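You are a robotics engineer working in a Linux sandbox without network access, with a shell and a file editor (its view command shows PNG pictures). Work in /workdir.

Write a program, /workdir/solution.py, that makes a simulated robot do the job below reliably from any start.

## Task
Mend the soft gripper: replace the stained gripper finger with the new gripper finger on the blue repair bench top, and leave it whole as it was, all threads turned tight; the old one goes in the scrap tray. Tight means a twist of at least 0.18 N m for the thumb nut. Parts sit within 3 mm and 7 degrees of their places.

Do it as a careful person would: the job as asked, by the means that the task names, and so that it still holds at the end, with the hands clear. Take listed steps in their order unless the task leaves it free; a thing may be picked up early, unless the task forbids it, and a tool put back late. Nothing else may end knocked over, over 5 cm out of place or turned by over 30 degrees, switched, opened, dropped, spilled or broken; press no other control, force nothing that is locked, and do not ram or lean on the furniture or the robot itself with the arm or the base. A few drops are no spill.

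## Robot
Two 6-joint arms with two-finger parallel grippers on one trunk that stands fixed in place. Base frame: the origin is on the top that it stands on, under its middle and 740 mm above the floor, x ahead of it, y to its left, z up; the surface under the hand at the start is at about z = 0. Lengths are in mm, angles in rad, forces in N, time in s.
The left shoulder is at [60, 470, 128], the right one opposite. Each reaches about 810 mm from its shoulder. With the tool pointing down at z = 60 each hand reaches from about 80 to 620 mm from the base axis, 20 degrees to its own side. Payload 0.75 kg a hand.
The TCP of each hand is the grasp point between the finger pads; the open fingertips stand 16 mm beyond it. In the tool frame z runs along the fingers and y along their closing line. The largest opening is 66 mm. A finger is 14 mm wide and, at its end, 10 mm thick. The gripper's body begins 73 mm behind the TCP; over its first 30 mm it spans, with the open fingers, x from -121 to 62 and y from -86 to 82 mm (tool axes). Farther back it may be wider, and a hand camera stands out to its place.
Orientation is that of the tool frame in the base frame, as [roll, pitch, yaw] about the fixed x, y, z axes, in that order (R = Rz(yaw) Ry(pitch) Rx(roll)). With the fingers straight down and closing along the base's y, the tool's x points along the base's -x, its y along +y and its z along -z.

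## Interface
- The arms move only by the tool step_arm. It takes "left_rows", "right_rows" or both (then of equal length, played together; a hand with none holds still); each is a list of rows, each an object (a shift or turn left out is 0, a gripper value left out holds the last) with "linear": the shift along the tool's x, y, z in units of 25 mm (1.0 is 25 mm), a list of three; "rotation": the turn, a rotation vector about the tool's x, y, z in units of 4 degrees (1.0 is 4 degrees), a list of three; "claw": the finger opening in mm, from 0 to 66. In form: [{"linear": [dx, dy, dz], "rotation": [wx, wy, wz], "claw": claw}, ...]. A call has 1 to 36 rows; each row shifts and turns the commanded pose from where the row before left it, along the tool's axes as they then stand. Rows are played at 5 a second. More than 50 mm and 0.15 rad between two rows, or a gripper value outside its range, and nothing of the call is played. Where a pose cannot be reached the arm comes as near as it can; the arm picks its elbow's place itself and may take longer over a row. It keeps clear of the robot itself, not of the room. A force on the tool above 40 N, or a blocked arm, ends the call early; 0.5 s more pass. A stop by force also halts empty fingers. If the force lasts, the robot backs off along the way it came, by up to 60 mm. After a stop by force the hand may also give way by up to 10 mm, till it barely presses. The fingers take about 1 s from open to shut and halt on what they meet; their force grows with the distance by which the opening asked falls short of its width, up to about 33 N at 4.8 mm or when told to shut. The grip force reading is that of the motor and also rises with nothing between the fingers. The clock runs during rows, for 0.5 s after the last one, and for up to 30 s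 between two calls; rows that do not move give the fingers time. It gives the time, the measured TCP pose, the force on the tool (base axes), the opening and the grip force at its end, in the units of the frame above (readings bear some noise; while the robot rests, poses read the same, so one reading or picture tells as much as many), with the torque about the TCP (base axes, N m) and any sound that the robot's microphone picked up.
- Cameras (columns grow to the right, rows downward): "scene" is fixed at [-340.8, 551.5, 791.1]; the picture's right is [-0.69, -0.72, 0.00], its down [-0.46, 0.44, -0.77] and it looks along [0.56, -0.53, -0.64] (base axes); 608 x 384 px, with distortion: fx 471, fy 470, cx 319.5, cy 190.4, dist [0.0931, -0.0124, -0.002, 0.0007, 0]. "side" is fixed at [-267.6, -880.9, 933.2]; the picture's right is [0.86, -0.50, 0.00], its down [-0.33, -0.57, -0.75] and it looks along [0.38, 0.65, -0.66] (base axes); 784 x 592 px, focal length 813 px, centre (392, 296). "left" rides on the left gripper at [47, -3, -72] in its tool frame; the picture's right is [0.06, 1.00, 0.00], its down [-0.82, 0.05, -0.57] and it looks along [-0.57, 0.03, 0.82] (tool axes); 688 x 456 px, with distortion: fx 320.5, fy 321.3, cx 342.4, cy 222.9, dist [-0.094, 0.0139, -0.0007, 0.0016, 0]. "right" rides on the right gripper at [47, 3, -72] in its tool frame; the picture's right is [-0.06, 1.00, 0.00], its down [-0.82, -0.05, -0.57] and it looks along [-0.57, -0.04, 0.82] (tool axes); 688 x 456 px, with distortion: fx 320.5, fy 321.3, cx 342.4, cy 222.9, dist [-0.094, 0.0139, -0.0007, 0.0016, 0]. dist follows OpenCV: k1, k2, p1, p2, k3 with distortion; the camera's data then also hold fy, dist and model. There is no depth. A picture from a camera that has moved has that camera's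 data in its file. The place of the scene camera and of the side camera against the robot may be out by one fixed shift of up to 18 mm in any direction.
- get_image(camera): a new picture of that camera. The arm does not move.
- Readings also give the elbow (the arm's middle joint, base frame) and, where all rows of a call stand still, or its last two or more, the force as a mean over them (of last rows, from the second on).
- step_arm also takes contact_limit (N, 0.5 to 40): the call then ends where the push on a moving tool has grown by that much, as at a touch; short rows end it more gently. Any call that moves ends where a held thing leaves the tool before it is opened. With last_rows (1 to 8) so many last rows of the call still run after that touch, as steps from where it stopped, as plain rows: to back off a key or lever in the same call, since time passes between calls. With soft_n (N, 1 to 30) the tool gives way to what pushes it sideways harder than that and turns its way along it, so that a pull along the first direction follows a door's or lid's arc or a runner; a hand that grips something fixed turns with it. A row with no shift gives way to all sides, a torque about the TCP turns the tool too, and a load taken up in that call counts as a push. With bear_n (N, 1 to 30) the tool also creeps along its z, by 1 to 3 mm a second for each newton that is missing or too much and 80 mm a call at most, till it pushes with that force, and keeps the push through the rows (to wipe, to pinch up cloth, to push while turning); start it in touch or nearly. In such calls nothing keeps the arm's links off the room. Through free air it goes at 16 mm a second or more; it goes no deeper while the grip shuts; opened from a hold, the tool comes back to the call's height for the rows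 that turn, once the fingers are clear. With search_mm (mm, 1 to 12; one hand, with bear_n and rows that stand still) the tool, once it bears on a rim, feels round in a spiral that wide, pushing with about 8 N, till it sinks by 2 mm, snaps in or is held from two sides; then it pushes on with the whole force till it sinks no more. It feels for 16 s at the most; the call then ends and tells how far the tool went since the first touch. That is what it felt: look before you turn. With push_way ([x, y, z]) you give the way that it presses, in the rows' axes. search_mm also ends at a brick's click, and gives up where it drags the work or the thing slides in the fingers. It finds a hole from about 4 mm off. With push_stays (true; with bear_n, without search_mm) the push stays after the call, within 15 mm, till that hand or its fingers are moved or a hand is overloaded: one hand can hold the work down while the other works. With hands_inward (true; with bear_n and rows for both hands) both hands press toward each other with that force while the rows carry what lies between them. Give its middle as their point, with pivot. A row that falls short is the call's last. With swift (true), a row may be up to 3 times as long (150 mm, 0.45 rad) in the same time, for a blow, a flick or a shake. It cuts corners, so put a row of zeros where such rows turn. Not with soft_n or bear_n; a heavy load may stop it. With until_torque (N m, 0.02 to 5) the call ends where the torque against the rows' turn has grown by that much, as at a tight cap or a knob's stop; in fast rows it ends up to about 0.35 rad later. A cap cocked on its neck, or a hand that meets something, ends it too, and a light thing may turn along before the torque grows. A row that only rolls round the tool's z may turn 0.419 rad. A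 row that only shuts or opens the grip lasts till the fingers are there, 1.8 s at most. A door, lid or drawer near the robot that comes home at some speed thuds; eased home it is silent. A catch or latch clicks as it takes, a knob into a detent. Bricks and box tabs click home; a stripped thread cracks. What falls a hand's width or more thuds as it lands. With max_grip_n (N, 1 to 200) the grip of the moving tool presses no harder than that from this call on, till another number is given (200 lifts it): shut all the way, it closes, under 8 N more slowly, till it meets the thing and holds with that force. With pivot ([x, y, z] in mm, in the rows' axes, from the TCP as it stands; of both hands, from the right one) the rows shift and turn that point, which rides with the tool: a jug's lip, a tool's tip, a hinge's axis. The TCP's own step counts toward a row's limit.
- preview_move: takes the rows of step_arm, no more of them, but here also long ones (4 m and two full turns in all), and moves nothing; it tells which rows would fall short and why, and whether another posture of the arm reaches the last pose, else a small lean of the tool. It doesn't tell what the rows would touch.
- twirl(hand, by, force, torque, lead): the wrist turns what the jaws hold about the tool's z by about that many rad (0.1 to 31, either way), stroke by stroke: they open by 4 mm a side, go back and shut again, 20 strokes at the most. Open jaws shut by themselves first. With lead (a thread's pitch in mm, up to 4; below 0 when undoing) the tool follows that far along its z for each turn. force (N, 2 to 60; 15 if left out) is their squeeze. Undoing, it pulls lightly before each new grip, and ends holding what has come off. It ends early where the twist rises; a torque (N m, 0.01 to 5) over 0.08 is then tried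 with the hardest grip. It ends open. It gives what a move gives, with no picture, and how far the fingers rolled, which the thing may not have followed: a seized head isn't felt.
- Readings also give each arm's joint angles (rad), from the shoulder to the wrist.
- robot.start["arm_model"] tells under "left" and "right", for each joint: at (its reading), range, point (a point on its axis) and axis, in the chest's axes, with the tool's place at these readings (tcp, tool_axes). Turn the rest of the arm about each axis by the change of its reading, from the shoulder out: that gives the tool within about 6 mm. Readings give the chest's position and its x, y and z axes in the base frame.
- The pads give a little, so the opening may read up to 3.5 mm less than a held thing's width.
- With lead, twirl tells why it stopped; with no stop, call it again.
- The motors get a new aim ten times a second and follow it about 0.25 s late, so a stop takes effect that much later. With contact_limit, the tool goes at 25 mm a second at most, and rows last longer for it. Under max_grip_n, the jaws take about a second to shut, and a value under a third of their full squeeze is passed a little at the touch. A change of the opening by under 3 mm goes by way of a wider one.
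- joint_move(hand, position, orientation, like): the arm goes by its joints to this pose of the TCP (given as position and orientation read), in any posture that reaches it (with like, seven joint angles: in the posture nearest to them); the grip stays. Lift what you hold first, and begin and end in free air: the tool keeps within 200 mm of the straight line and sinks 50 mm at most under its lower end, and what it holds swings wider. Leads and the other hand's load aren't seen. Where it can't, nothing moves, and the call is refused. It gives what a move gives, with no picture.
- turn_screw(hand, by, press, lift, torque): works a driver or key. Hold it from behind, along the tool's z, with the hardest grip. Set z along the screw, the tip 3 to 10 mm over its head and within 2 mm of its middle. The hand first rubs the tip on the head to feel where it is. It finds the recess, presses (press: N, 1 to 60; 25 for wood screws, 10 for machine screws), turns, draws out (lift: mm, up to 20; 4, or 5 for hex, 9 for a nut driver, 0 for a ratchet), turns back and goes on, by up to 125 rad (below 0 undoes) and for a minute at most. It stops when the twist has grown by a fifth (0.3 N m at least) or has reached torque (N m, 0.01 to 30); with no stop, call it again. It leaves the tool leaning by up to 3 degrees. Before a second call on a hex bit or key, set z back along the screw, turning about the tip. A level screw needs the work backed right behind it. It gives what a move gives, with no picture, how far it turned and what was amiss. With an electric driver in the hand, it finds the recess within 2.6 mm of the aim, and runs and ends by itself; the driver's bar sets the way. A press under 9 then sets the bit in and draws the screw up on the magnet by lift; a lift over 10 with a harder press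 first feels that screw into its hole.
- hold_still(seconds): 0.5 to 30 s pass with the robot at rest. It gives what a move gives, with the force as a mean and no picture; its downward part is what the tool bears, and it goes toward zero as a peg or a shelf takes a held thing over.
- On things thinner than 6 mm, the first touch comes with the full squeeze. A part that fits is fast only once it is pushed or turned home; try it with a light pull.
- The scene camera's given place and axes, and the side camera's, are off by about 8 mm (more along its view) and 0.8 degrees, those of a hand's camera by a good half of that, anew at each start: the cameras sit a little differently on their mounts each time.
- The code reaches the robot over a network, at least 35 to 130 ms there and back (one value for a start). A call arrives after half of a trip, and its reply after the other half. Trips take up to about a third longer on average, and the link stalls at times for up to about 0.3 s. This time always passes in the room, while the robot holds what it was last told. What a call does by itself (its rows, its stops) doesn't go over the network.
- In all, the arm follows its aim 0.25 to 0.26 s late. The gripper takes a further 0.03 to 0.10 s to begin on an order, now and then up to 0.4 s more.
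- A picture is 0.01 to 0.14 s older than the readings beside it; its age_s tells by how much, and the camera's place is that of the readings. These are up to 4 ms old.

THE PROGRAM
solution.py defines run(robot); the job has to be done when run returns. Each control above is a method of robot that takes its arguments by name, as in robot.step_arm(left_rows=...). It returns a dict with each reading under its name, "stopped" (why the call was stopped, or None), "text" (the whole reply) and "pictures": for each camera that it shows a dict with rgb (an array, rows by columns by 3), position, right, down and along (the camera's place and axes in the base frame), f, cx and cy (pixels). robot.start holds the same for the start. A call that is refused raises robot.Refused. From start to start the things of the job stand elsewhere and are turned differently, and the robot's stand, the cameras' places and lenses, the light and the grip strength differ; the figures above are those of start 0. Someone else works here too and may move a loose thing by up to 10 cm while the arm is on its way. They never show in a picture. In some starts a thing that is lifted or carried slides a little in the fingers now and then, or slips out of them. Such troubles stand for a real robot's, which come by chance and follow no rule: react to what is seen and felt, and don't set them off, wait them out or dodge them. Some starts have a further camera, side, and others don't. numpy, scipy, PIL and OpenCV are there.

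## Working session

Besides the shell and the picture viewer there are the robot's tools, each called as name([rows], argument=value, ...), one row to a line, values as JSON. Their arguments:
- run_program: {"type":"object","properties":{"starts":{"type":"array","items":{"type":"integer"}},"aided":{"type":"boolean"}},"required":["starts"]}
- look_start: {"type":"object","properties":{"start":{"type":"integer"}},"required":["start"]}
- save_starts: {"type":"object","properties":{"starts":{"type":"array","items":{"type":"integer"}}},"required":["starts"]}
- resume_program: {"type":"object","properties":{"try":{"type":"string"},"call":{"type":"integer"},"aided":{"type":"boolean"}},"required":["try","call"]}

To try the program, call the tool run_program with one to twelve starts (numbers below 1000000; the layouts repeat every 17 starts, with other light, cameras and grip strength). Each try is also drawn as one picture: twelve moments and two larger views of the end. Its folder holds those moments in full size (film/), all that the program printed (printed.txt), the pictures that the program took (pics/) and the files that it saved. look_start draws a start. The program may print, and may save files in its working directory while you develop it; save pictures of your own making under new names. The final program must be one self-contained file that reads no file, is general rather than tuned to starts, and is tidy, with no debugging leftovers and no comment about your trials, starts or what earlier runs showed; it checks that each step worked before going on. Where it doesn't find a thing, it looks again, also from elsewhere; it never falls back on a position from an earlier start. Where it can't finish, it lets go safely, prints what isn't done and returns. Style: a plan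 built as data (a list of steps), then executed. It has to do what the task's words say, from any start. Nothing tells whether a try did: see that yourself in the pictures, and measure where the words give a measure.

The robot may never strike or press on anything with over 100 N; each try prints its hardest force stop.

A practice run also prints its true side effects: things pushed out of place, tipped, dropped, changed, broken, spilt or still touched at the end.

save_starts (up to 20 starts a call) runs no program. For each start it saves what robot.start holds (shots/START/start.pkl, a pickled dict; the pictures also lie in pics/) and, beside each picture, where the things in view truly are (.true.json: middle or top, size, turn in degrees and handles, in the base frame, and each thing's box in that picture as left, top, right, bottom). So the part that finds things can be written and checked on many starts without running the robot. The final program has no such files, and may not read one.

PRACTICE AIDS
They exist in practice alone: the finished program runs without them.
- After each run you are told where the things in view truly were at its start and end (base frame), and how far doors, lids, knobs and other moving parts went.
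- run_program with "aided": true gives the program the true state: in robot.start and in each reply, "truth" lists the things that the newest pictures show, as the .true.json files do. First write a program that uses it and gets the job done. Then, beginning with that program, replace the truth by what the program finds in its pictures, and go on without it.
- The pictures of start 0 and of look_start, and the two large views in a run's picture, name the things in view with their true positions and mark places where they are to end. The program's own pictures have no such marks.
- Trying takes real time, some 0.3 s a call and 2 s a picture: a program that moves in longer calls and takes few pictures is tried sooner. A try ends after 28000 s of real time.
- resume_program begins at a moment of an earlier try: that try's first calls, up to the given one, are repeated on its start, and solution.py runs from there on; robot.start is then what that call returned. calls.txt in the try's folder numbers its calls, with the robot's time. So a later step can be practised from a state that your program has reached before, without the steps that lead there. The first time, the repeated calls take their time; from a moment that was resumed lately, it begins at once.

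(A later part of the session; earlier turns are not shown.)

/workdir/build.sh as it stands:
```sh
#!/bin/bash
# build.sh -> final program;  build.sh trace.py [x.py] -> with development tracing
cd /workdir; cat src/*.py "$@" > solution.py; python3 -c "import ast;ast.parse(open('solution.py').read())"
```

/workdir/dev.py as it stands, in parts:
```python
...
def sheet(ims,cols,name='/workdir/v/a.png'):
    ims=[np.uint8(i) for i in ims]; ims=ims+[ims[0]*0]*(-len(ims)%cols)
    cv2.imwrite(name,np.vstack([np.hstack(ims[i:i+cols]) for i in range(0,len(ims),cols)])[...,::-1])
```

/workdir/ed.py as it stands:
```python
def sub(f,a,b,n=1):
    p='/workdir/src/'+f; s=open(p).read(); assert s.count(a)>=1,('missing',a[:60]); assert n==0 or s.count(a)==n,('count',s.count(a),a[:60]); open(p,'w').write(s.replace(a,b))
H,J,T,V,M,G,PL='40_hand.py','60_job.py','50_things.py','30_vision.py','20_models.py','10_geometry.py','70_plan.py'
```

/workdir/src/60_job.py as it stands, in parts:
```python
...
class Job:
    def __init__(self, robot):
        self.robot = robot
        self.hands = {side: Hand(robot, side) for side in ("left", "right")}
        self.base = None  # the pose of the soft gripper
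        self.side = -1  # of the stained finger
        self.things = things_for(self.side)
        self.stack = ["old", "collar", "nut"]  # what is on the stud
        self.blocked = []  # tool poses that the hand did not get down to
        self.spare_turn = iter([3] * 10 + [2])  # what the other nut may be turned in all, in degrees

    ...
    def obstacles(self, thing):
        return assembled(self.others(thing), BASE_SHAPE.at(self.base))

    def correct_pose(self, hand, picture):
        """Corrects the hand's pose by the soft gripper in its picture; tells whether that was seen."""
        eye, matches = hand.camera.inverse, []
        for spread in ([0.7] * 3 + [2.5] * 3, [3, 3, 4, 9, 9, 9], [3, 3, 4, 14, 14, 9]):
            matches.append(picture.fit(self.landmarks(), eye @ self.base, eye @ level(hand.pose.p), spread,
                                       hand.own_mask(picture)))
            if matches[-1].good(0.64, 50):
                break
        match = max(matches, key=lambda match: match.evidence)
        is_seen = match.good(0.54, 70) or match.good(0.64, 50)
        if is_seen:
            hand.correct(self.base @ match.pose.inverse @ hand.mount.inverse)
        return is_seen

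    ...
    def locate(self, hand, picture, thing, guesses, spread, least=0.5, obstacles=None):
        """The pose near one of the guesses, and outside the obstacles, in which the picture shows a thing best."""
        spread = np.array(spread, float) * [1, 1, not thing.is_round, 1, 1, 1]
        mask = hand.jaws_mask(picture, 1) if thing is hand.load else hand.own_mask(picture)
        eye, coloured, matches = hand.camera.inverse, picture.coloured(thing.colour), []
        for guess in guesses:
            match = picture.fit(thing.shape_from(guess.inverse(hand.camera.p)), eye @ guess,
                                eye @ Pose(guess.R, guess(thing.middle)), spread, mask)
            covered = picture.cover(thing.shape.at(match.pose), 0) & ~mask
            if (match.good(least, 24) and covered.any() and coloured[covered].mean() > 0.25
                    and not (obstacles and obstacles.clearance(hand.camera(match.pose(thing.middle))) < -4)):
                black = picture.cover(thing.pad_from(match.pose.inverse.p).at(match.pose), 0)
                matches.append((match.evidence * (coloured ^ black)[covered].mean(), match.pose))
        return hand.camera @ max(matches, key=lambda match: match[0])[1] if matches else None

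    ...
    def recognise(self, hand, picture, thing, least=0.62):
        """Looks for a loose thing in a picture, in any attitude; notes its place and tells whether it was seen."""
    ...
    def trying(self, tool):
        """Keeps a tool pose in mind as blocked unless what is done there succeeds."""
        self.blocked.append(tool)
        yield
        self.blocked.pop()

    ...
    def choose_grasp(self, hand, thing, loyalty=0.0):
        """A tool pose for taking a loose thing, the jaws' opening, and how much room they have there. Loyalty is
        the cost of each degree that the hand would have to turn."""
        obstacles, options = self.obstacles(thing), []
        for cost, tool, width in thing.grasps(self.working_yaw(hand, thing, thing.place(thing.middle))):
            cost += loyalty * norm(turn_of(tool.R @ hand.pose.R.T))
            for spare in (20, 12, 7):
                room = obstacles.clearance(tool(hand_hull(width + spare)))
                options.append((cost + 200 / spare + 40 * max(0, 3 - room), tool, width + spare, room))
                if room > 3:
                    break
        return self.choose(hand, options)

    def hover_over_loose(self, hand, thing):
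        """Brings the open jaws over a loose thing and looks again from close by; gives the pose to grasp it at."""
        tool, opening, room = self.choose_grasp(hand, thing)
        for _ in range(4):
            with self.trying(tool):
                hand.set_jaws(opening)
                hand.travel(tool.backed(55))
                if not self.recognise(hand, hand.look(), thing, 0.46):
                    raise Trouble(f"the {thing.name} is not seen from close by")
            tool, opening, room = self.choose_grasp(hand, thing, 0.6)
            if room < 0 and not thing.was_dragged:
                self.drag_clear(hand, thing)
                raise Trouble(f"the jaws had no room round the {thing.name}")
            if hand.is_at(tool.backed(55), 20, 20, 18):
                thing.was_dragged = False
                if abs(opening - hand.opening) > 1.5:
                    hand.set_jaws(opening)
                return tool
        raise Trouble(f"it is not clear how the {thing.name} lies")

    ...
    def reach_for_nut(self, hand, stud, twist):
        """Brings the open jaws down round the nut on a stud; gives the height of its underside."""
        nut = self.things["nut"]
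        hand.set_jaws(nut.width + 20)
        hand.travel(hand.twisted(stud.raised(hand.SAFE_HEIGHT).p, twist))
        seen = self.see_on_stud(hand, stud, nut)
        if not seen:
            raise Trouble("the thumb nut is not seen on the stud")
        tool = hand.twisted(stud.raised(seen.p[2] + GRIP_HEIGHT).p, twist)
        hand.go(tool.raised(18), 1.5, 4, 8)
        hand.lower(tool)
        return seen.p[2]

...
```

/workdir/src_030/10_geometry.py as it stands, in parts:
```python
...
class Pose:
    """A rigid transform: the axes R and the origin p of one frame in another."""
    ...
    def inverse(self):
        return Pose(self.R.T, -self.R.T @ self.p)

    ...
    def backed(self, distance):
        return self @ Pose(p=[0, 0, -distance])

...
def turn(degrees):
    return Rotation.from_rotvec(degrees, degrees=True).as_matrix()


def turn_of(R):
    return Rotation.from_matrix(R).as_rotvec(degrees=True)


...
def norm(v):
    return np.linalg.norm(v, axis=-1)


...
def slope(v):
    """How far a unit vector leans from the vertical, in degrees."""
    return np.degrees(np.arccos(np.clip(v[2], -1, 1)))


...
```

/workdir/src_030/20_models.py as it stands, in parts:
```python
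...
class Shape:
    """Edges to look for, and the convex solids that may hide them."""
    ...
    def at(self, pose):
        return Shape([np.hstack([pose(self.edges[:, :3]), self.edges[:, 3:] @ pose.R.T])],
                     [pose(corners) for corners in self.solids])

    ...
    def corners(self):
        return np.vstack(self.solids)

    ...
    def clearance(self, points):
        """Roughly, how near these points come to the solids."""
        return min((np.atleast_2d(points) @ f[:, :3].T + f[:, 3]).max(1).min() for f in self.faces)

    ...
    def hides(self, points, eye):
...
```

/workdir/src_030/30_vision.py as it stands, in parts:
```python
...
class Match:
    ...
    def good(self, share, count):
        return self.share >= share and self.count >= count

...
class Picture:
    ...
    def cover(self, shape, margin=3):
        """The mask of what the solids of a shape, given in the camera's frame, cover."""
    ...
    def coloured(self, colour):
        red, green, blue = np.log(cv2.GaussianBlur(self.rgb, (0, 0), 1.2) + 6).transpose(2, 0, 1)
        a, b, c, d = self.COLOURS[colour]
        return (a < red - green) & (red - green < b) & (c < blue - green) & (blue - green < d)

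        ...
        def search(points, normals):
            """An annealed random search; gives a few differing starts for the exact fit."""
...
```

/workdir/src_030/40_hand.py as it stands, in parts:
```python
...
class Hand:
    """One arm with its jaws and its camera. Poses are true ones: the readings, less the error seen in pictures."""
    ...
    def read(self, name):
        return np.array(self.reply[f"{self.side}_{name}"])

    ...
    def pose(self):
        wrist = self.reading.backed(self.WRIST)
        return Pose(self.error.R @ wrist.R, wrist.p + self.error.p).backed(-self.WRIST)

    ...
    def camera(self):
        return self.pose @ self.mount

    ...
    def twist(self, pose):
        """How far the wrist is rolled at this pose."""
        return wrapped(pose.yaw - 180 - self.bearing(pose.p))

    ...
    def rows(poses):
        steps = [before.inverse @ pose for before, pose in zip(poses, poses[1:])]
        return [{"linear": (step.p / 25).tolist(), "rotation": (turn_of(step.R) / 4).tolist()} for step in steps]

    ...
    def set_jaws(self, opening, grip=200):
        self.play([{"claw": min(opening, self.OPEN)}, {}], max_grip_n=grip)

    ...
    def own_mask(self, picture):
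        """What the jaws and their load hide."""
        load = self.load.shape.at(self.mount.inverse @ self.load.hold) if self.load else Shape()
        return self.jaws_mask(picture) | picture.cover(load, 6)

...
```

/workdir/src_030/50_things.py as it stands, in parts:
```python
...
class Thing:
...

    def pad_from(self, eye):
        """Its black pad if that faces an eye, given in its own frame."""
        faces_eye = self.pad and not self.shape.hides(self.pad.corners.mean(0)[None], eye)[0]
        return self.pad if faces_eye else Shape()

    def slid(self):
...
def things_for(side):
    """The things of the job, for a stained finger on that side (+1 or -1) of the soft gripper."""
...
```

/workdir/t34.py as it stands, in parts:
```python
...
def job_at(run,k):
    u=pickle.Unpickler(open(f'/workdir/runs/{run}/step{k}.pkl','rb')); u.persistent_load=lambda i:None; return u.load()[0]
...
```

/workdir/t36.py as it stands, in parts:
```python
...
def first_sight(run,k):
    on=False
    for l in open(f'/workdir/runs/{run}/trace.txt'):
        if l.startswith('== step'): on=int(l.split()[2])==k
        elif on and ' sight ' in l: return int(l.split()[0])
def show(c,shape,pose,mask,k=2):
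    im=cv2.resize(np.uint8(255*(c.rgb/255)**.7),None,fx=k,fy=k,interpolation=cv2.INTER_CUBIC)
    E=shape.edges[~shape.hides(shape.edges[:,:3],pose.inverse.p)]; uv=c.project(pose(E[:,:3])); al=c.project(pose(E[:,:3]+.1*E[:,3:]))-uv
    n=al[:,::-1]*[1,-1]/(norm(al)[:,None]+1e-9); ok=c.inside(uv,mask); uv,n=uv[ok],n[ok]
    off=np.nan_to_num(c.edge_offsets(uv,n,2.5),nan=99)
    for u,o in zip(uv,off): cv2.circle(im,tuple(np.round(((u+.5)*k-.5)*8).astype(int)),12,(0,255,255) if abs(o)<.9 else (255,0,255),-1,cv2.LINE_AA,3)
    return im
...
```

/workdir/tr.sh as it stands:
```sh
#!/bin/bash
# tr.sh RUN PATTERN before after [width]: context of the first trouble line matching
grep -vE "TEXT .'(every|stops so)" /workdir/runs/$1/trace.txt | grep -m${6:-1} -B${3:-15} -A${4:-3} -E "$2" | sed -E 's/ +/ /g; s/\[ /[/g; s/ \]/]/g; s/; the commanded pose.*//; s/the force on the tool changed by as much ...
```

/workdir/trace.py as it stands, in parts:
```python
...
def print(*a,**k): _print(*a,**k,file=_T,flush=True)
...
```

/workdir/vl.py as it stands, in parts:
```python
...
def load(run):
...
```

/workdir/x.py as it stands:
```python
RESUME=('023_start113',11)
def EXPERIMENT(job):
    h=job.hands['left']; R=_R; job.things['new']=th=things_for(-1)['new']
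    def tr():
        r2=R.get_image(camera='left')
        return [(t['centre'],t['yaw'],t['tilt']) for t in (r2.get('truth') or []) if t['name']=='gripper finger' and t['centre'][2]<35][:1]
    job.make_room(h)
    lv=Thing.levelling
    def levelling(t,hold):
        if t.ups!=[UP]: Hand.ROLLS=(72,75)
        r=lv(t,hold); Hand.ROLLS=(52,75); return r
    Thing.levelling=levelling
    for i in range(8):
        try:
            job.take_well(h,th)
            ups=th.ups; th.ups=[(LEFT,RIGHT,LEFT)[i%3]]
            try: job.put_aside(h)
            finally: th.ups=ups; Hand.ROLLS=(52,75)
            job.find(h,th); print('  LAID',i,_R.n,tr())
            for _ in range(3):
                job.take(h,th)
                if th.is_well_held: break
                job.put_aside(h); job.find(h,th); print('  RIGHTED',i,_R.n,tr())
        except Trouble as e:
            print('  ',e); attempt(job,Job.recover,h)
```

```bash
cd /workdir && ./tr.sh 031_start154 "jaws missed" 44 8 170 | grep -v TEXT
```

```text
 132 240s shift l [135.8 186.3 34.3] gap [-0.4 0.7 -0.4] [0. -0.1 0.1] F[-0.1 -0.5 2.3] Tz0.06 w52.1/0
 133 242s lower l [136.6 186.2 17.3] gap [0.3 -1. 0.7] [0.1 0.1 0.2] F[0.8 -0.2 1.8] Tz-0.02 w52.1/0
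 134 244s jaws 0 [136.7 187.8 16.1] F[0.8 -1.4 5.7] Tz0.01 w31.0/33
 135 245s shift l [136.7 187.8 40.2] gap [0.5 -1.1 1.7] [-0.4 0.2 -0.3] F[-0.1 0.6 -3.3] Tz0.04 w31.0/33
 136 245s locate new finger 0.72/84 [180.3 167.8 32.7] 155.6 tilt 2.0 hold [1.3 0. -2.6] [1. -0.6] 
 137 247s shift l [194.3 215.1 39.3] gap [0.2 2. -1.1] [0.2 0. 0.5] F[1.1 -1.8 -2.8] Tz-0.06 w31.0/33
 139 256s shift l [194.3 215.1 39.3] gap [-0.2 -2.8 -1.3] [0.2 -0.1 -0.2] F[1.1 -2.5 0.2] Tz0.03 w31.0/33
 140 258s shift l [194.5 217.8 117.6] gap [1.9 -1.7 3.1] [-0.4 -0.2 -0.2] F[0.6 -0.3 -3.5] Tz0.05 w31.0/33
 141 261s shift l [199. -43. 117.6] gap [-3.1 3.2 -0.5] [-0. 0.2 0.2] F[-1.4 7.5 -2.4] Tz-0.02 w30.8/33 load@stud[3.2 -3.2 100.7]
 142 261s sight True 0.80/287 [0.6 -0.4 -0.2] [10.5 -7.7 -2.7]
 142 261s locate new finger 0.51/90 NONE 1 
 142 261s locate new finger 0.56/92 0.47/84 0.70/84 0.43/87 0.67/88 0.44/94 0.42/111 0.78/103 0.44/142 0.22/111 [154.5 -45.9 84.3] 0.4 tilt 14.9 hold [4.8 0.1 11.6] [15.8
 the new finger has slid in the jaws
 143 264s shift l [202.9 -46.6 128.9] gap [0.1 0.5 -2.] [-0. -0.1 0.1] F[-1.6 3.6 -2.9] Tz0.01 w30.8/32 load@stud[5.3 -4.2 99.]
 144 264s locate new finger 0.69/85 [154.5 -46.3 97.4] 0.4 tilt 14.8 hold [4.6 0.2 11.8] [15.8 -0.3] 
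 146 265s shift l [202.8 -47.1 139.9] gap [0. -0.2 3.8] [0. 0. 0.] F[-1.2 3.8 -2.8] Tz0.01 w30.8/33 load@stud[5.4 -3.9 104.1]
 147 268s shift l [194.3 215.1 139.9] gap [0.1 3. -7.4] [0.8 0.2 -0.2] F[2. -2.7 -1.5] Tz0.00 w30.8/33
 148 270s shift l [194.3 215.1 83.9] gap [-0.1 -0.1 0.2] [0. -0.1 0.] F[0.2 -0.1 1.5] Tz0.03 w30.8/33
 149 271s shift l [202.5 186.9 83.5] gap [0.2 0.6 0.7] [-0.1 0.2 0.2] F[-1.6 1.7 0.] Tz-0.01 w30.8/33
 150 273s shift l [202.5 186.9 52.1] gap [-1.3 1.9 -0.7] [0.2 -0.1 -0.1] F[0.6 -0.3 1.8] Tz-0.07 w30.8/33
 151 273s locate new finger 0.69/86 [155.6 158.4 31.9] 30.3 tilt 0.4 hold [4.3 0.4 12.3] [16.4 0.1] 
 152 275s lower l [202.5 186.7 28.6] gap [-1.4 -0.8 -0.6] [0.2 0.4 -0.] F[2.7 0. 5.7] Tz-0.12 w30.8/33
 153 276s settle [203.7 188.3 28.3] F[0. -0.7 3.8] Tz-0.01 w30.8/33
 154 278s jaws 50.8 [203.9 188.6 27.6] F[0.7 -0.4 0.3] Tz-0.01 w51.0/0
 155 281s shift l [203.9 188.6 130.] gap [1. -2.7 8.] [-1.3 -0.8 0.1] F[-0.5 -0.6 -3.] Tz0.04 w51.0/0
 156 283s shift l [95.7 161.3 220.] gap [-2.5 1.9 -0.5] [-0.2 0.7 -0.3] F[0.1 -1.4 -1.8] Tz-0.01 w51.0/0
 157 283s locate new finger 0.85/202 0.93/238 0.91/238 0.49/204 0.54/238 0.57/201 0.60/203 0.59/201 0.44/202 [155.7 163.3 5.3] 30.0 tilt 5.9 
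 158 283s grasp [196.8 187.1 15.1] yaw 30 lean 6 open 52 room 36.0
 159 286s jaws 52.00000000000201 [98.3 159.4 221.5] F[-0.5 -1.6 -0.6] Tz0.00 w51.9/0
 160 288s shift l [194.2 192.1 130.] gap [0.6 -2.1 -9.7] [1.5 -0.1 0.3] F[0.9 -2. 1.1] Tz0.01 w51.9/0
 161 290s shift l [194.2 192.1 69.9] gap [0.8 -0.7 -2.7] [0.7 0.2 -0.5] F[0.3 -0.8 1.8] Tz0.05 w51.9/0
 162 290s locate new finger 0.82/100 0.33/142 0.86/112 0.50/217 0.29/106 0.23/167 0.55/161 0.18/156 0.29/158 [140.5 159.6 21.6] 29.9 tilt 91.4 
 163 290s grasp [180.2 182.4 49.] yaw 30 lean 0 open 41 room 42.0
 164 293s jaws 40.78055543439981 [193.7 192.6 71.5] F[0.2 -0.2 2.] Tz0.02 w41.0/0
 165 294s shift l [193.7 192.6 130.] gap [-0.6 1.1 0.6] [-0.2 0. 0.2] F[0. 0.5 -2.] Tz-0.02 w41.0/0
 166 296s shift l [180.2 182.4 130.] gap [-1.6 -0.5 -0.1] [0.1 0.1 0.5] F[-0.8 2.5 -1.5] Tz-0.01 w41.0/0
 167 297s shift l [180.2 182.4 104.] gap [0.1 2.1 0.] [-0.1 0.1 -0.3] F[0. -0.9 1.8] Tz0.02 w41.0/0
 168 297s locate new finger 0.83/121 0.42/110 0.57/169 0.73/121 0.34/161 0.32/156 0.58/136 0.33/151 0.37/163 [136. 155.5 31.7] 28.2 tilt 95.7 
 169 297s grasp [175.9 177. 60.8] yaw 28 lean 0 open 43 room 45.1
 170 300s jaws 43.21688223105367 [179.8 180.5 103.2] F[0.2 -0.4 2.7] Tz0.00 w42.9/0
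 171 301s shift l [175.9 177. 92.8] gap [-0.5 -0.4 0.2] [-0.2 -0. -0.1] F[0.4 -0.3 2.1] Tz-0.03 w42.9/0
 172 303s shift l [175.9 177. 77.8] gap [0. 0.1 -0.5] [0.1 -0.1 0.4] F[-0.6 -0.6 1.6] Tz-0.04 w42.9/0
 173 304s lower l [175.9 177. 60.8] gap [0.1 -0.6 0.5] [0.4 0. -0.1] F[1.4 -0.3 1.5] Tz0.02 w42.9/0
 174 306s jaws 0 [175.7 178. 58.7] F[0.3 -0.6 1.5] Tz0.02 w0.3/26
 the jaws missed the new finger
 175 307s jaws 12.3 [175.6 178.1 58.6] F[0.7 -0.5 0.5] Tz0.03 w12.0/0
 176 309s shift l [175.6 178.1 130.] gap [-0. 1.2 1.6] [-0.5 0.1 -0.2] F[0.3 0.7 -2.6] Tz0.05 w12.0/0
 177 311s jaws 66.0 [175.4 176.7 130.] F[1. -1.2 -0.9] Tz0.04 w66.1/0
 178 313s shift l [76. 155.5 220.] gap [-0.7 1.3 -0.1] [0.3 0.3 -0.3] F[-1. 0.9 -2.4] Tz0.02 w66.1/0
 179 313s locate new finger 0.57/201 0.92/238 0.84/203 0.52/204 0.60/238 0.57/203 0.59/201 0.56/201 0.45/202 [157. 163.3 3.4] 30.1 tilt 6.8 
 180 313s grasp [197.9 187.2 13.8] yaw 30 lean 7 open 52 room 36.3
 181 315s jaws 52.00000000000214 [76.3 154.4 221.1] F[-0.5 1.2 -2.6] Tz0.04 w51.9/0
 182 318s shift l [194.2 192.6 130.] gap [-0.2 -1.4 -7.7] [1.2 -0.3 0.5] F[1.1 -2.9 1.6] Tz-0.05 w51.9/0
```

```bash
cd /workdir && ./tr.sh 031_start154 "jaws missed" 0 20 170 | tail -11 | grep -E "locate|grasp"; cat t34.py | head -20; cat > t39.py <<'E'
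exec(open('t36.py').read().split("if __name__=='__main__':\n  ims")[0])
run='031_start151'
L,P=load(run+'/'); job=job_at(run,11); h=job.hands['left']; th=job.things['new']
Hand.reaches=lambda s,g:True
oc=Job.choose
def ch(s,hand,options):
    for o in sorted(options,key=lambda o:o[0])[:5]: print('   ',round(o[0]),o[1].p,round(h.twist(o[1])),round(o[2]),round(o[3],1))
    return oc(s,hand,options)
Job.choose=ch
for tag in (150,156,162,168):
    c=[c for c in P if c.tag==tag][0]; h.reply=c.read
    job.recognise(h,c,th,0.46); r=job.choose_grasp(h,th,0.6*(tag>150)); print(tag,th.place(th.middle),th.place.R[:,2],r[0].p)
E
python t39.py
```

```text
 184 320s locate new finger 0.86/124 0.28/99 0.83/114 0.49/217 0.23/93 0.23/162 0.52/161 0.31/152 0.29/155 [154.4 162.3 6.9] 30.3 tilt 1.2 
 185 320s grasp [195.9 185.2 17.4] yaw 30 lean 1 open 52 room 26.6
 193 331s locate new finger 0.80/98 [155. 162. 31.1] 29.6 tilt 0.1 hold [-0.6 0.2 0.] [-1. 1.5] 
exec(open('dev.py').read())
import sys,types,io
M=types.ModuleType('sol'); sys.modules['sol']=M
for c in (Pose,Shape,Thing,Hand,Job): setattr(M,c.__name__,c)
def job_at(run,k):
    u=pickle.Unpickler(open(f'/workdir/runs/{run}/step{k}.pkl','rb')); u.persistent_load=lambda i:None; return u.load()[0]
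if __name__=='__main__':
  ims=[]
  for run,tag,calls in (('023_start121',211,(215,218,219,220)),('023_start120',308,(312,315,316,317))):
    L,P=load(run+'/'); job=job_at(run,14); h=job.hands['right']; e0=h.error
    c=[c for c in P if c.tag==tag][0]; h.reply=c.read; eye=h.camera.inverse
    print('before',turn_of(e0.R),e0.p,'stud',job.stud.p)
    for spread in ([0.7]*3+[2.5]*3,[3,3,4,9,9,9],[3,3,4,14,14,9]):
        h.error=e0; h.reply=c.read
        m=c.fit(job.gripper_shape(),eye@job.base,eye@level(h.pose.p),spread,h.own_mask(c))
        h.correct(job.base@m.pose.inverse@h.mount.inverse)
        out=[]
        for n,t,k,r in L:
            if t in calls: h.reply=r; out.append(h.pose.p-job.stud.p)
        print(round(m.share,2),m.count,turn_of(h.error.R),h.error.p,*out)
    145 [331.65 153.5   19.61] -126 40 7.0
    163 [331.65 153.5   19.61] 54 40 7.0
    185 [331.56 153.68  24.6 ] -126 40 8.0
    187 [291.29 155.81  23.81] -122 50 1.0
    190 [291.29 155.81  23.81] -122 42 1.1
150 [303.03 156.07   8.99] [-0.02  0.04  1.  ] [331.65 153.5   19.61]
    107 [290.25 155.96  24.88] -122 50 3.6
    147 [310.38 154.92  25.44] -124 45 3.9
    147 [330.63 153.4   21.03] -126 40 7.1
    187 [330.52 153.88  26.01] -126 40 8.1
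    212 [254.29 154.11  24.22] -117 39 -0.2
156 [302.06 155.35  10.14] [-0.02  0.09  1.  ] [290.25 155.96  24.88]
    148 [329.92 153.7   21.79] -126 40 6.0
    168 [289.48 155.57  25.5 ] -121 50 1.5
    169 [289.48 155.57  25.5 ] -121 42 1.7
    176 [309.62 154.64  26.15] -124 45 2.3
    181 [289.48 155.57  25.5 ] -121 37 1.7
162 [301.43 156.45  10.88] [-0.03  0.    1.  ] [329.92 153.7   21.79]
    147 [329.8  153.03  19.74] -126 40 5.2
    177 [289.44 155.35  23.98] -122 50 1.2
    184 [289.44 155.35  23.98] -122 42 1.2
    187 [329.71 153.23  24.73] -126 40 6.1
    196 [289.44 155.35  23.98] -122 37 1.2
168 [301.16 155.55   9.15] [-0.02  0.04  1.  ] [329.8  153.03  19.74]
```

```bash
cd /workdir && cat > t40.py <<'E'
exec(open('t36.py').read().split("if __name__=='__main__':\n  ims")[0])
run='031_start154'
L,P=load(run+'/'); job=job_at(run,11); h=job.hands['left']; th=job.things['new']
h.error=Pose(turn([.6,-.4,-.2]),[10.5,-7.7,-2.7])
F=[]; of=Picture.fit
def fit(s,*a,**k):
    r=of(s,*a,**k); F.append(r); return r
Picture.fit=fit
ims=[]; th.place=None
for tag in (157,162):
    c=[c for c in P if c.tag==tag][0]; h.reply=c.read; F.clear()
    job.recognise(h,c,th,0.46); mask=h.own_mask(c); col=c.coloured('green')
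    for m in sorted(F,key=lambda m:-m.evidence)[:2]:
        w=h.camera@m.pose; cov=c.cover(th.shape.at(m.pose),0)&~mask; bl=c.cover(th.pad_from(m.pose.inverse.p).at(m.pose),0)
        print(tag,round(m.share,2),m.count,w(th.middle),round(slope(w.R[:,2])),'agree',(col^bl)[cov].mean().round(2),'low',w(th.shape.corners)[:,2].min().round(1), 'explained',(cov&col).sum(),(col&~mask).sum())
        ims.append(show(c,th.shape,m.pose,mask,1))
sheet(ims,2)
E
python t40.py
```

```text
157 0.93 238 [155.17 163.53   5.46] 6 agree 0.82 low -6.4 explained 3307 8656
157 0.91 238 [154.17 163.63  10.35] 7 agree 0.82 low -6.9 explained 3318 8656
162 0.85 112 [140.25 159.78  21.53] 91 agree 0.7 low 9.8 explained 8384 11931
162 0.83 100 [154.72 161.84   7.09] 4 agree 0.74 low -4.2 explained 9965 11931
```

View /workdir/v/a.png

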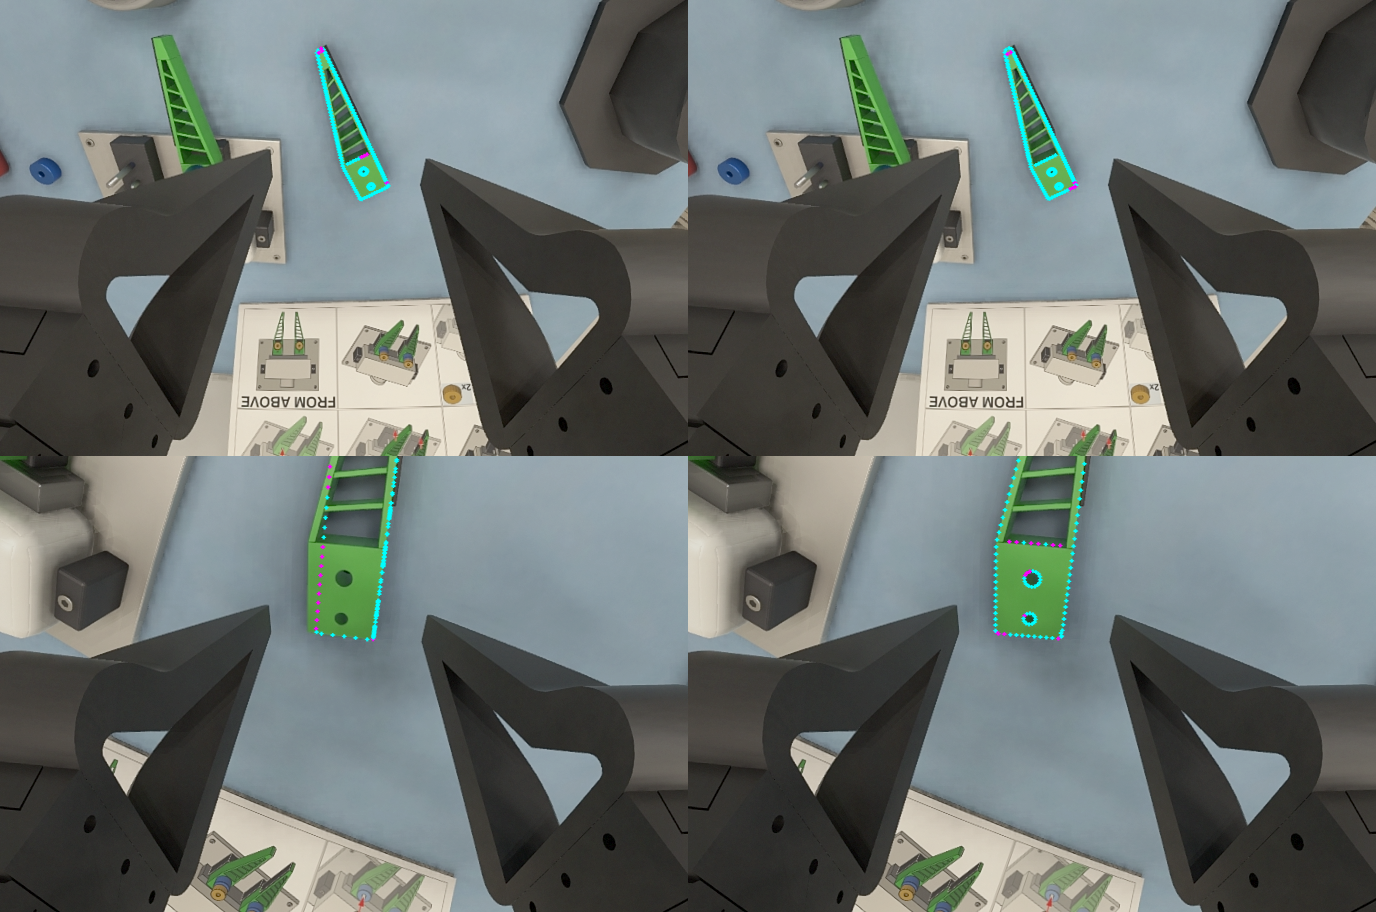

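```bash
cd /workdir && cat t28.py; echo ------; cat t30.py; echo -----; cat t35.py; ls runs | cut -c1-3 | uniq -c | tr '\n' ' '; du -sh runs; df -h . | tail -1
```

```text
# offline recognise on stored pictures: t28.py RUN KEY call...
exec(open('dev.py').read())
import sys
run,key=sys.argv[1:3]
L,P=load(run+'/')
class R: start=L[0][3]
job=Job(R)
for h in job.hands.values(): h.calibrate(Picture(R.start['pictures'][h.side]))
for c in P:
    h=job.hands[c.name]; h.reply=c.read
    f=job.recognise_gripper(h,c)
    if f:
        seen=h.camera@f; job.base=level([*seen.p[:2],0],0); h.correct(job.base@f.inverse@h.mount.inverse); break
T=[t for t in c.truth or [] if 'soft' in t['name']]
print('base',job.base.p,T and T[0]['centre'])
job.stack={'nut':['old','collar'],'collar':['new'],'old':[],'new':[]}[key]
if len(sys.argv)==3: print([(c.tag,c.name) for c in P]); sys.exit()
ims=[]
for c in P:
    if str(c.tag) not in sys.argv[3:]: continue
    h=job.hands[c.name]; h.reply=c.read; th=job.things[key]; th.place=None
    F=[]; f0=c.fit; c.fit=lambda *a,**k:(F.append(f0(*a,**k)),F[-1])[1]
    t=time.time(); ok=job.recognise(h,c,th)
    print(c.tag,ok,f'{time.time()-t:.1f}s',' '.join(f'{m.share:.2f}/{m.count}' for m in F))
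    if ok: print('   in base',job.base.inverse(th.place(th.middle)),'tilt',slope(th.place.R[:,2]),'yaw',th.place.yaw)
    print('   true',[(t['name'],t['centre'],t['tilt']) for t in c.truth or [] if th.name.split()[-1] in t['name']])
    im=overlay(c,th.shape,h.camera.inverse@th.place,k=3) if ok else cv2.resize(c.rgb,None,fx=3,fy=3)
    if ok:
        u=c.project(h.camera.inverse(th.place(th.middle)))*3; r=200 if th.is_round else 400
        im=cv2.getRectSubPix(np.uint8(im),(2*r,2*r),tuple(map(float,u)))
    ims.append(cv2.resize(im,(400,400),interpolation=cv2.INTER_AREA))
sheet(ims,4)
------
exec(open('dev.py').read())
import sys
L,P=load(sys.argv[1]+'/')
ims=[]
for c in P:
    if str(c.tag) in sys.argv[2:]:
        ims.append(cv2.resize(c.rgb,None,fx=1.4,fy=1.4,interpolation=cv2.INTER_CUBIC))
sheet(ims,2)
-----
exec(open('t34.py').read().split("if __name__")[0])
L,P=load('026_start113/'); ims=[]
_f=Picture.fit
def fit(s,*a,**k):
    r=_f(s,*a,**k); F.append(r); return r
Picture.fit=fit
_o=Picture.outline_poses
def op(s,*a):
    r=_o(s,*a); O.append(f'{r[0]:.1f}'); return r
Picture.outline_poses=op
for c in [c for c in P if c.name=='left'][-8:]:
    u=pickle.Unpickler(open(f'/workdir/runs/026_start113/view{c.tag}.pkl','rb')); u.persistent_load=lambda i:None; job=u.load()[0]
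    h=job.hands['left']; th=job.things['new']=things_for(-1)['new']; F=[]; O=[]; t=time.time()
    ok=job.recognise(h,c,th)
    print(c.tag,ok,round(time.time()-t,1),*[f'{m.share:.2f}/{m.count}/{(h.camera@m.pose).R[2,1]:.1f}/{(h.camera@m.pose).yaw:.0f}' for m in F], ok and (th.place(th.middle),th.place.R[2],round(th.place.yaw)));print('     ',*O)
    if not ok: th.place=level([141,193,9],-172)@Pose(turn([0,-14.4,0]))@Pose(turn([90,0,0]))@Pose(p=[43.5,0,-10])
    im=overlay(c,th.shape,h.camera.inverse@th.place,k=4)
    im=overlay(c,Shape([line((PAD_END,17,0),(PAD_END,17,20),2)]),h.camera.inverse@th.place,k=4,im=im,col=(0,255,255))
    x,y=np.clip(c.project(h.camera.inverse(th.place(th.middle)))*4,0,1800).astype(int); im=np.pad(im,((400,400),(400,400),(0,0))); ims.append(cv2.resize(im[y:y+800,x:x+800],(400,400),interpolation=cv2.INTER_AREA))
sheet(ims,4)
      1 002       1 003       1 004       1 005       1 006       1 007       1 008       1 009      12 010      12 011       2 012       2 013      12 014       1 015      12 016       3 018      12 019      12 020      12 021      12 022      12 023       1 024       1 025       1 026       1 027       1 028      12 029      12 030      12 031 6.2G	runs
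/dev/vda        252G  7.8G   74G  10% /
```

```bash
cd /workdir && cat > t41.py <<'E'
import os; os.environ['OMP_NUM_THREADS']=os.environ['OPENBLAS_NUM_THREADS']='1'
exec(open('t34.py').read().split("if __name__")[0])
import re; cv2.setNumThreads(1)
KEY={'thumb nut':'nut','collar':'collar','stained finger':'old','new finger':'new'}
F=[]; of=Picture.fit
def fit(s,shape,*a,**k):
    r=of(s,shape,*a,**k)
    if len(shape.solids)<3: F.append(r)
    return r
Picture.fit=fit
runs=sorted(r.split('/')[-2] for r in glob.glob('runs/0[23][0-9]*/log.pkl') if r[5:8] in('020','021','030','031'))[int(sys.argv[1])::2]
out=[]
for run in runs:
    try: L,P=load(run+'/')
    except Exception as e: print(run,e); continue
    P={c.tag:c for c in P}; k=None
    for l in open(f'runs/{run}/trace.txt'):
        if l.startswith('== step'): k=int(l.split()[2])
        m=re.match(r'\s+(\d+) \d+s locate (thumb nut|collar|stained finger|new finger) ((?:\d\.\d+/\d+ ){4,})',l)
        if not m or 'hold' in l or int(m[1]) not in P: continue
        if run[:3]>='030' and 'finger' not in m[2] and float((re.search(r'tilt (\S+)',l) or [0,0])[1])<10: continue
        job=job_at(run,k); key=KEY[m[2]]; old=job.things; job.things=things_for(-1); job.blocked=[]
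        for q in old: job.things[q].place=old[q].place if q!=key else None
        if key in job.stack: job.stack.remove(key)
        c=P[int(m[1])]; h=job.hands[c.name]; h.reply=c.read; h.load=None; th=job.things[key]; F.clear()
        try: job.recognise(h,c,th,0.46)
        except Exception as e: print(run,m[1],repr(e)); continue
        mask=h.own_mask(c); col=c.coloured(th.colour); rows=[]
        for f in F:
            if not f.good(.46,24): continue
            w=h.camera@f.pose; cov=c.cover(th.shape.at(f.pose),0)&~mask
            if not cov.any() or col[cov].mean()<=.25: continue
            bl=c.cover(th.pad_from(f.pose.inverse.p).at(f.pose),0)
            near={r:(col&~cov&~mask&c.cover(th.shape.at(f.pose),r)).sum() for r in (6,12,20)}
            rows.append(dict(ev=f.evidence,share=f.share,n=f.count,p=job.base.inverse(w(th.middle)),tilt=slope(w.R[:,2]),yaw=w.yaw,agree=(col^bl)[cov].sum(),cov=cov.sum(),near=near,low=w(th.shape.corners)[:,2].min()))
        t=re.search(r' true (.*)',l)
        out.append(dict(run=run,tag=int(m[1]),key=key,rows=rows,true=t and t[1],z=h.pose.p[2]))
        c.edge_maps={}
    pickle.dump(out,open(f'rank{sys.argv[1]}.pkl','wb'))
print('done',len(out))
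E
(python t41.py 0 > t41_0.txt 2>&1 & python t41.py 1 > t41_1.txt 2>&1; wait); tail -3 t41_0.txt t41_1.txt
```

```text
tail: option used in invalid context -- 3
```

```bash
cd /workdir && cat t41_0.txt t41_1.txt | tail -8; cat > t42.py <<'E'
import pickle,numpy as np,sys
np.set_printoptions(precision=0,suppress=True)
D=sum((pickle.load(open(f'rank{i}.pkl','rb')) for i in (0,1)),[])
old=lambda r:r['ev']*r['agree']/r['cov']
for name,new in dict(iou6=lambda r:r['ev']*r['agree']/(r['cov']+r['near'][6]),iou12=lambda r:r['ev']*r['agree']/(r['cov']+r['near'][12]),iou12x3=lambda r:r['ev']*r['agree']/(r['cov']+3*r['near'][12])).items():
    print(name,len(D))
    for d in D:
        if not d['rows']: continue
        a,b=max(d['rows'],key=old),max(d['rows'],key=new)
        if abs(a['tilt']-b['tilt'])%170>15 and not(d['key']=='collar' and abs(180-a['tilt']-b['tilt'])<15) or np.linalg.norm((a['p']-b['p']))>8:
            f=lambda r:f"{r['share']:.2f}/{r['n']} {r['p']} t{r['tilt']:.0f}"
            print('  ',d['run'][1:3],d['run'][9:],d['tag'],d['key'],int(d['z']),f(a),'->',f(b),(d['true'] or '')[:60])
E
python t42.py
```

```text
done 92
done 103
iou6 195
   31 151 109 old 216 0.81/204 [  29. -152.   31.] t90 -> 0.72/207 [   2. -146.   13.] t90 
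   31 155 116 new 218 0.77/218 [106. 157.  15.] t93 -> 0.70/216 [119. 159.   3.] t4 
iou12 195
   31 151 109 old 216 0.81/204 [  29. -152.   31.] t90 -> 0.72/207 [   2. -146.   13.] t90 
   31 155 116 new 218 0.77/218 [106. 157.  15.] t93 -> 0.70/216 [119. 159.   3.] t4 
iou12x3 195
   30 143 133 new 222 0.84/201 [-45. 224.   9.] t21 -> 0.82/200 [-49. 222.  12.] t4 
   31 151 109 old 216 0.81/204 [  29. -152.   31.] t90 -> 0.72/207 [   2. -146.   13.] t90 
   31 155 116 new 218 0.77/218 [106. 157.  15.] t93 -> 0.70/216 [119. 159.   3.] t4 
```

```bash
cd /workdir && python - <<'E'
import pickle,collections
D=sum((pickle.load(open(f'rank{i}.pkl','rb')) for i in (0,1)),[])
print(collections.Counter((d['run'][:3],d['key']) for d in D))
E
ls runs/021*/log.pkl runs/020*/log.pkl runs/022*/log.pkl runs/023*/log.pkl| wc -l; grep -h "locate" runs/021_*/trace.txt | head -3 | cut -c1-200; grep -E "^ +(109|11[0-9]|12[0-9]) .*(locate|base)|base " runs/031_start151/trace.txt | cut -c1-200;  grep -E "^ +(11[0-9]|12[0-9]) .*locate new" runs/031_start155/trace.txt | cut -c1-200
```

```text
Counter({('031', 'new'): 59, ('030', 'new'): 40, ('031', 'old'): 28, ('030', 'old'): 24, ('020', 'nut'): 16, ('030', 'nut'): 14, ('021', 'nut'): 14})
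6
    12 27s locate scrap tray 0.90/130 [ 141.4 -287.     8.1] -179.9 tilt 0.2  true [([120.0, -280.0, 15.0], 0.0, 0)]
    15 33s locate thumb nut 0.73/69 [193.1 -47.   71.8] 0.1 tilt 0.2  true [([182.0, -38.0, 72.0], 0.0, 0)]
    56 123s locate thumb nut 0.65/51 NONE 1  true [([183.0, -41.0, 98.0], 73.0, 2)]
    base [169.7  29.8   0. ] -2.702785615102158
    109 202s locate stained finger 0.72/207 0.55/221 0.44/208 0.80/204 0.34/217 0.34/217 0.43/183 0.35/187 0.60/174 0.56/220 0.44/216 0.45/217 0.42/201 0.31/216 [ 191.7 -123.9   30.9] -16.3 tilt 89.6 
    111 205s locate stained finger 0.79/204 0.46/215 0.71/207 0.57/220 0.39/166 0.31/216 0.38/217 0.38/202 0.29/216 0.49/142 0.49/142 0.73/220 0.73/220 0.54/160 0.49/160 0.33/210 0.45/157 [ 186.7 -119
    116 213s locate stained finger 0.77/137 0.27/163 0.84/112 0.35/39 0.39/216 0.25/178 0.25/133 0.33/163 0.49/215 0.15/177 0.11/215 0.21/202 [ 171.2 -106.2    7.9] -18.7 tilt 88.0 
    122 221s locate stained finger 0.83/123 0.37/121 0.27/216 0.50/49 0.40/107 0.38/100 0.24/178 0.21/212 0.35/101 0.15/192 0.22/203 0.14/215 [ 170.7 -107.5    8.4] -17.5 tilt 84.7 
    116 213s locate new finger 0.69/216 0.76/218 0.74/219 0.54/216 0.69/216 0.61/217 0.61/217 0.58/216 [276.1 152.8  14.2] 161.3 tilt 93.2 
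    118 217s locate new finger 0.63/217 0.86/215 0.57/215 0.55/216 0.50/216 0.65/215 0.54/216 0.46/203 0.49/215 [279.9 159.    7.3] 163.9 tilt 7.2 
    124 232s locate new finger 0.82/110 0.36/98 0.48/43 0.26/136 0.22/216 0.26/155 0.27/174 0.18/97 0.29/98 [277.9 156.6  10.7] 163.4 tilt 6.9 
```

```bash
cd /workdir && cat > e.py <<'E'
exec(open('ed.py').read())
sub(J,'''        eye, coloured, matches = hand.camera.inverse, picture.coloured(thing.colour), []
''','''        eye, matches = hand.camera.inverse, []
''')
sub(J,'''            covered = picture.cover(thing.shape.at(match.pose), 0) & ~mask
            if (match.good(least, 24) and covered.any() and coloured[covered].mean() > 0.25
                    and not (obstacles and obstacles.clearance(hand.camera(match.pose(thing.middle))) < -4)):
                black = picture.cover(thing.pad_from(match.pose.inverse.p).at(match.pose), 0)
                matches.append((match.evidence * (coloured ^ black)[covered].mean(), match.pose))
''','''            likeness = match.good(least, 24) and thing.likeness(picture, match.pose, mask)
            if likeness and not (obstacles and obstacles.clearance(hand.camera(match.pose(thing.middle))) < -4):
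                matches.append((match.evidence * likeness, match.pose))
''')
sub(T,'''    def pad_from(self, eye):
        """Its black pad if that faces an eye, given in its own frame."""
        faces_eye = self.pad and not self.shape.hides(self.pad.corners.mean(0)[None], eye)[0]
        return self.pad if faces_eye else Shape()
''','''    def likeness(self, picture, pose, mask):
        """From 0 to 1, how well a picture's colours bear out this pose, given in the camera's frame."""
        shape, coloured = self.shape.at(pose), picture.coloured(self.colour) & ~mask
        covered = picture.cover(shape, 0) & ~mask
        if coloured[covered].sum() <= covered.sum() / 4:
            return 0.0
        shows_pad = self.pad and not self.shape.hides(self.pad.corners.mean(0)[None], pose.inverse.p)[0]
        black = picture.cover(self.pad.at(pose) if shows_pad else Shape(), 0)
        stray = coloured & picture.cover(shape, 12) & ~covered
        return (coloured ^ black)[covered].sum() / (covered.sum() + 3 * stray.sum())
''')
sub(J,'''        the cost of each degree that the hand would have to turn."""''','''        the cost of each degree and millimetre that the hand would have to move to hover over it."""''')
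sub(J,'''            cost += loyalty * norm(turn_of(tool.R @ hand.pose.R.T))
''','''            cost += loyalty * (norm(turn_of(tool.R @ hand.pose.R.T)) + norm(tool.backed(55).p - hand.pose.p))
''')
sub(J,'''        for _ in range(4):
            with self.trying(tool):
                hand.set_jaws(opening)''','''        for loyalty in (0.6, 1.2, 2.0, 3.0):
            with self.trying(tool):
                hand.set_jaws(opening)''')
sub(J,'''self.choose_grasp(hand, thing, 0.6)''','''self.choose_grasp(hand, thing, loyalty)''')
E
python e.py && ./build.sh trace.py && awk 'length>120' src/*.py; python -m pyflakes <(cat src/*.py) 2>&1 | head; sed -i 's/; bl=c.cover(th.pad_from.*$/; bl=cov*False/' t40.py; sed -i "s/    for m in sorted(F/    print(th.place(th.middle),slope(th.place.R[:,2]))\n    for m in sorted(F/" t40.py; python t40.py; cat inj.py
```

```text
python3.13: No module named pyflakes
[155.17 163.53   5.46] 5.84794356582032
157 0.93 238 [155.17 163.53   5.46] 6 agree 0.87 low -6.4 explained 3307 8656
157 0.91 238 [154.17 163.63  10.35] 7 agree 0.86 low -6.9 explained 3318 8656
[154.72 161.84   7.09] 3.9102693801765924
162 0.85 112 [140.25 159.78  21.53] 91 agree 0.7 low 9.8 explained 8384 11931
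162 0.83 100 [154.72 161.84   7.09] 4 agree 0.76 low -4.2 explained 9965 11931
# development only: opens the jaws at random moments while carrying, to practise finding dropped parts
_IR=None; _DROP=[None]; _DONE=set(); _STEP=[0]; CHANCE=0.75; SPAN={6:9,7:12,8:14,9:12,10:12,11:18,12:16,13:16}
_co2=carry_out
def carry_out(job,step):
    _STEP[0]=PLAN.index(step); return _co2(job,step)
_lift=Job.lift
def _l(j,h,t,hold):
    global _IR
    if _IR is None: _IR=np.random.default_rng(int(abs(sum(_R.start['left_position']))*100)+SEED)
    k=max(_STEP[0],6); _DROP[0]=None
    if k not in _DONE:
        _DONE.add(k)
        if _IR.random()<CHANCE: _DROP[0]=_R.t+_IR.uniform(1,SPAN[k])
    return _lift(j,h,t,hold)
Job.lift=_l
_play=Hand.play
def _p(h,rows,**o):
    if h.load and _DROP[0] and 'bear_n' not in o and 'claw' not in rows[0] and _R.t+0.2*len(rows)+0.7>_DROP[0]:
        k=int(np.clip((_DROP[0]-_R.t-0.5)/0.2,0,len(rows)-1)); _DROP[0]=None
        rows=[dict(r) for r in rows]+[{} for _ in range(7)]; rows[k]['claw']=h.opening+9; rows[k+3]['claw']=0
        print(f'  INJECT {h.load.name} row {k}/{len(rows)-7} from',h.pose.p)
    return _play(h,rows,**o)
Hand.play=_p
SEED=0
```

```bash
cd /workdir && rm -rf src_032 && cp -r src src_032 && ./build.sh trace.py inj.py
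```

```text
(no output)
```

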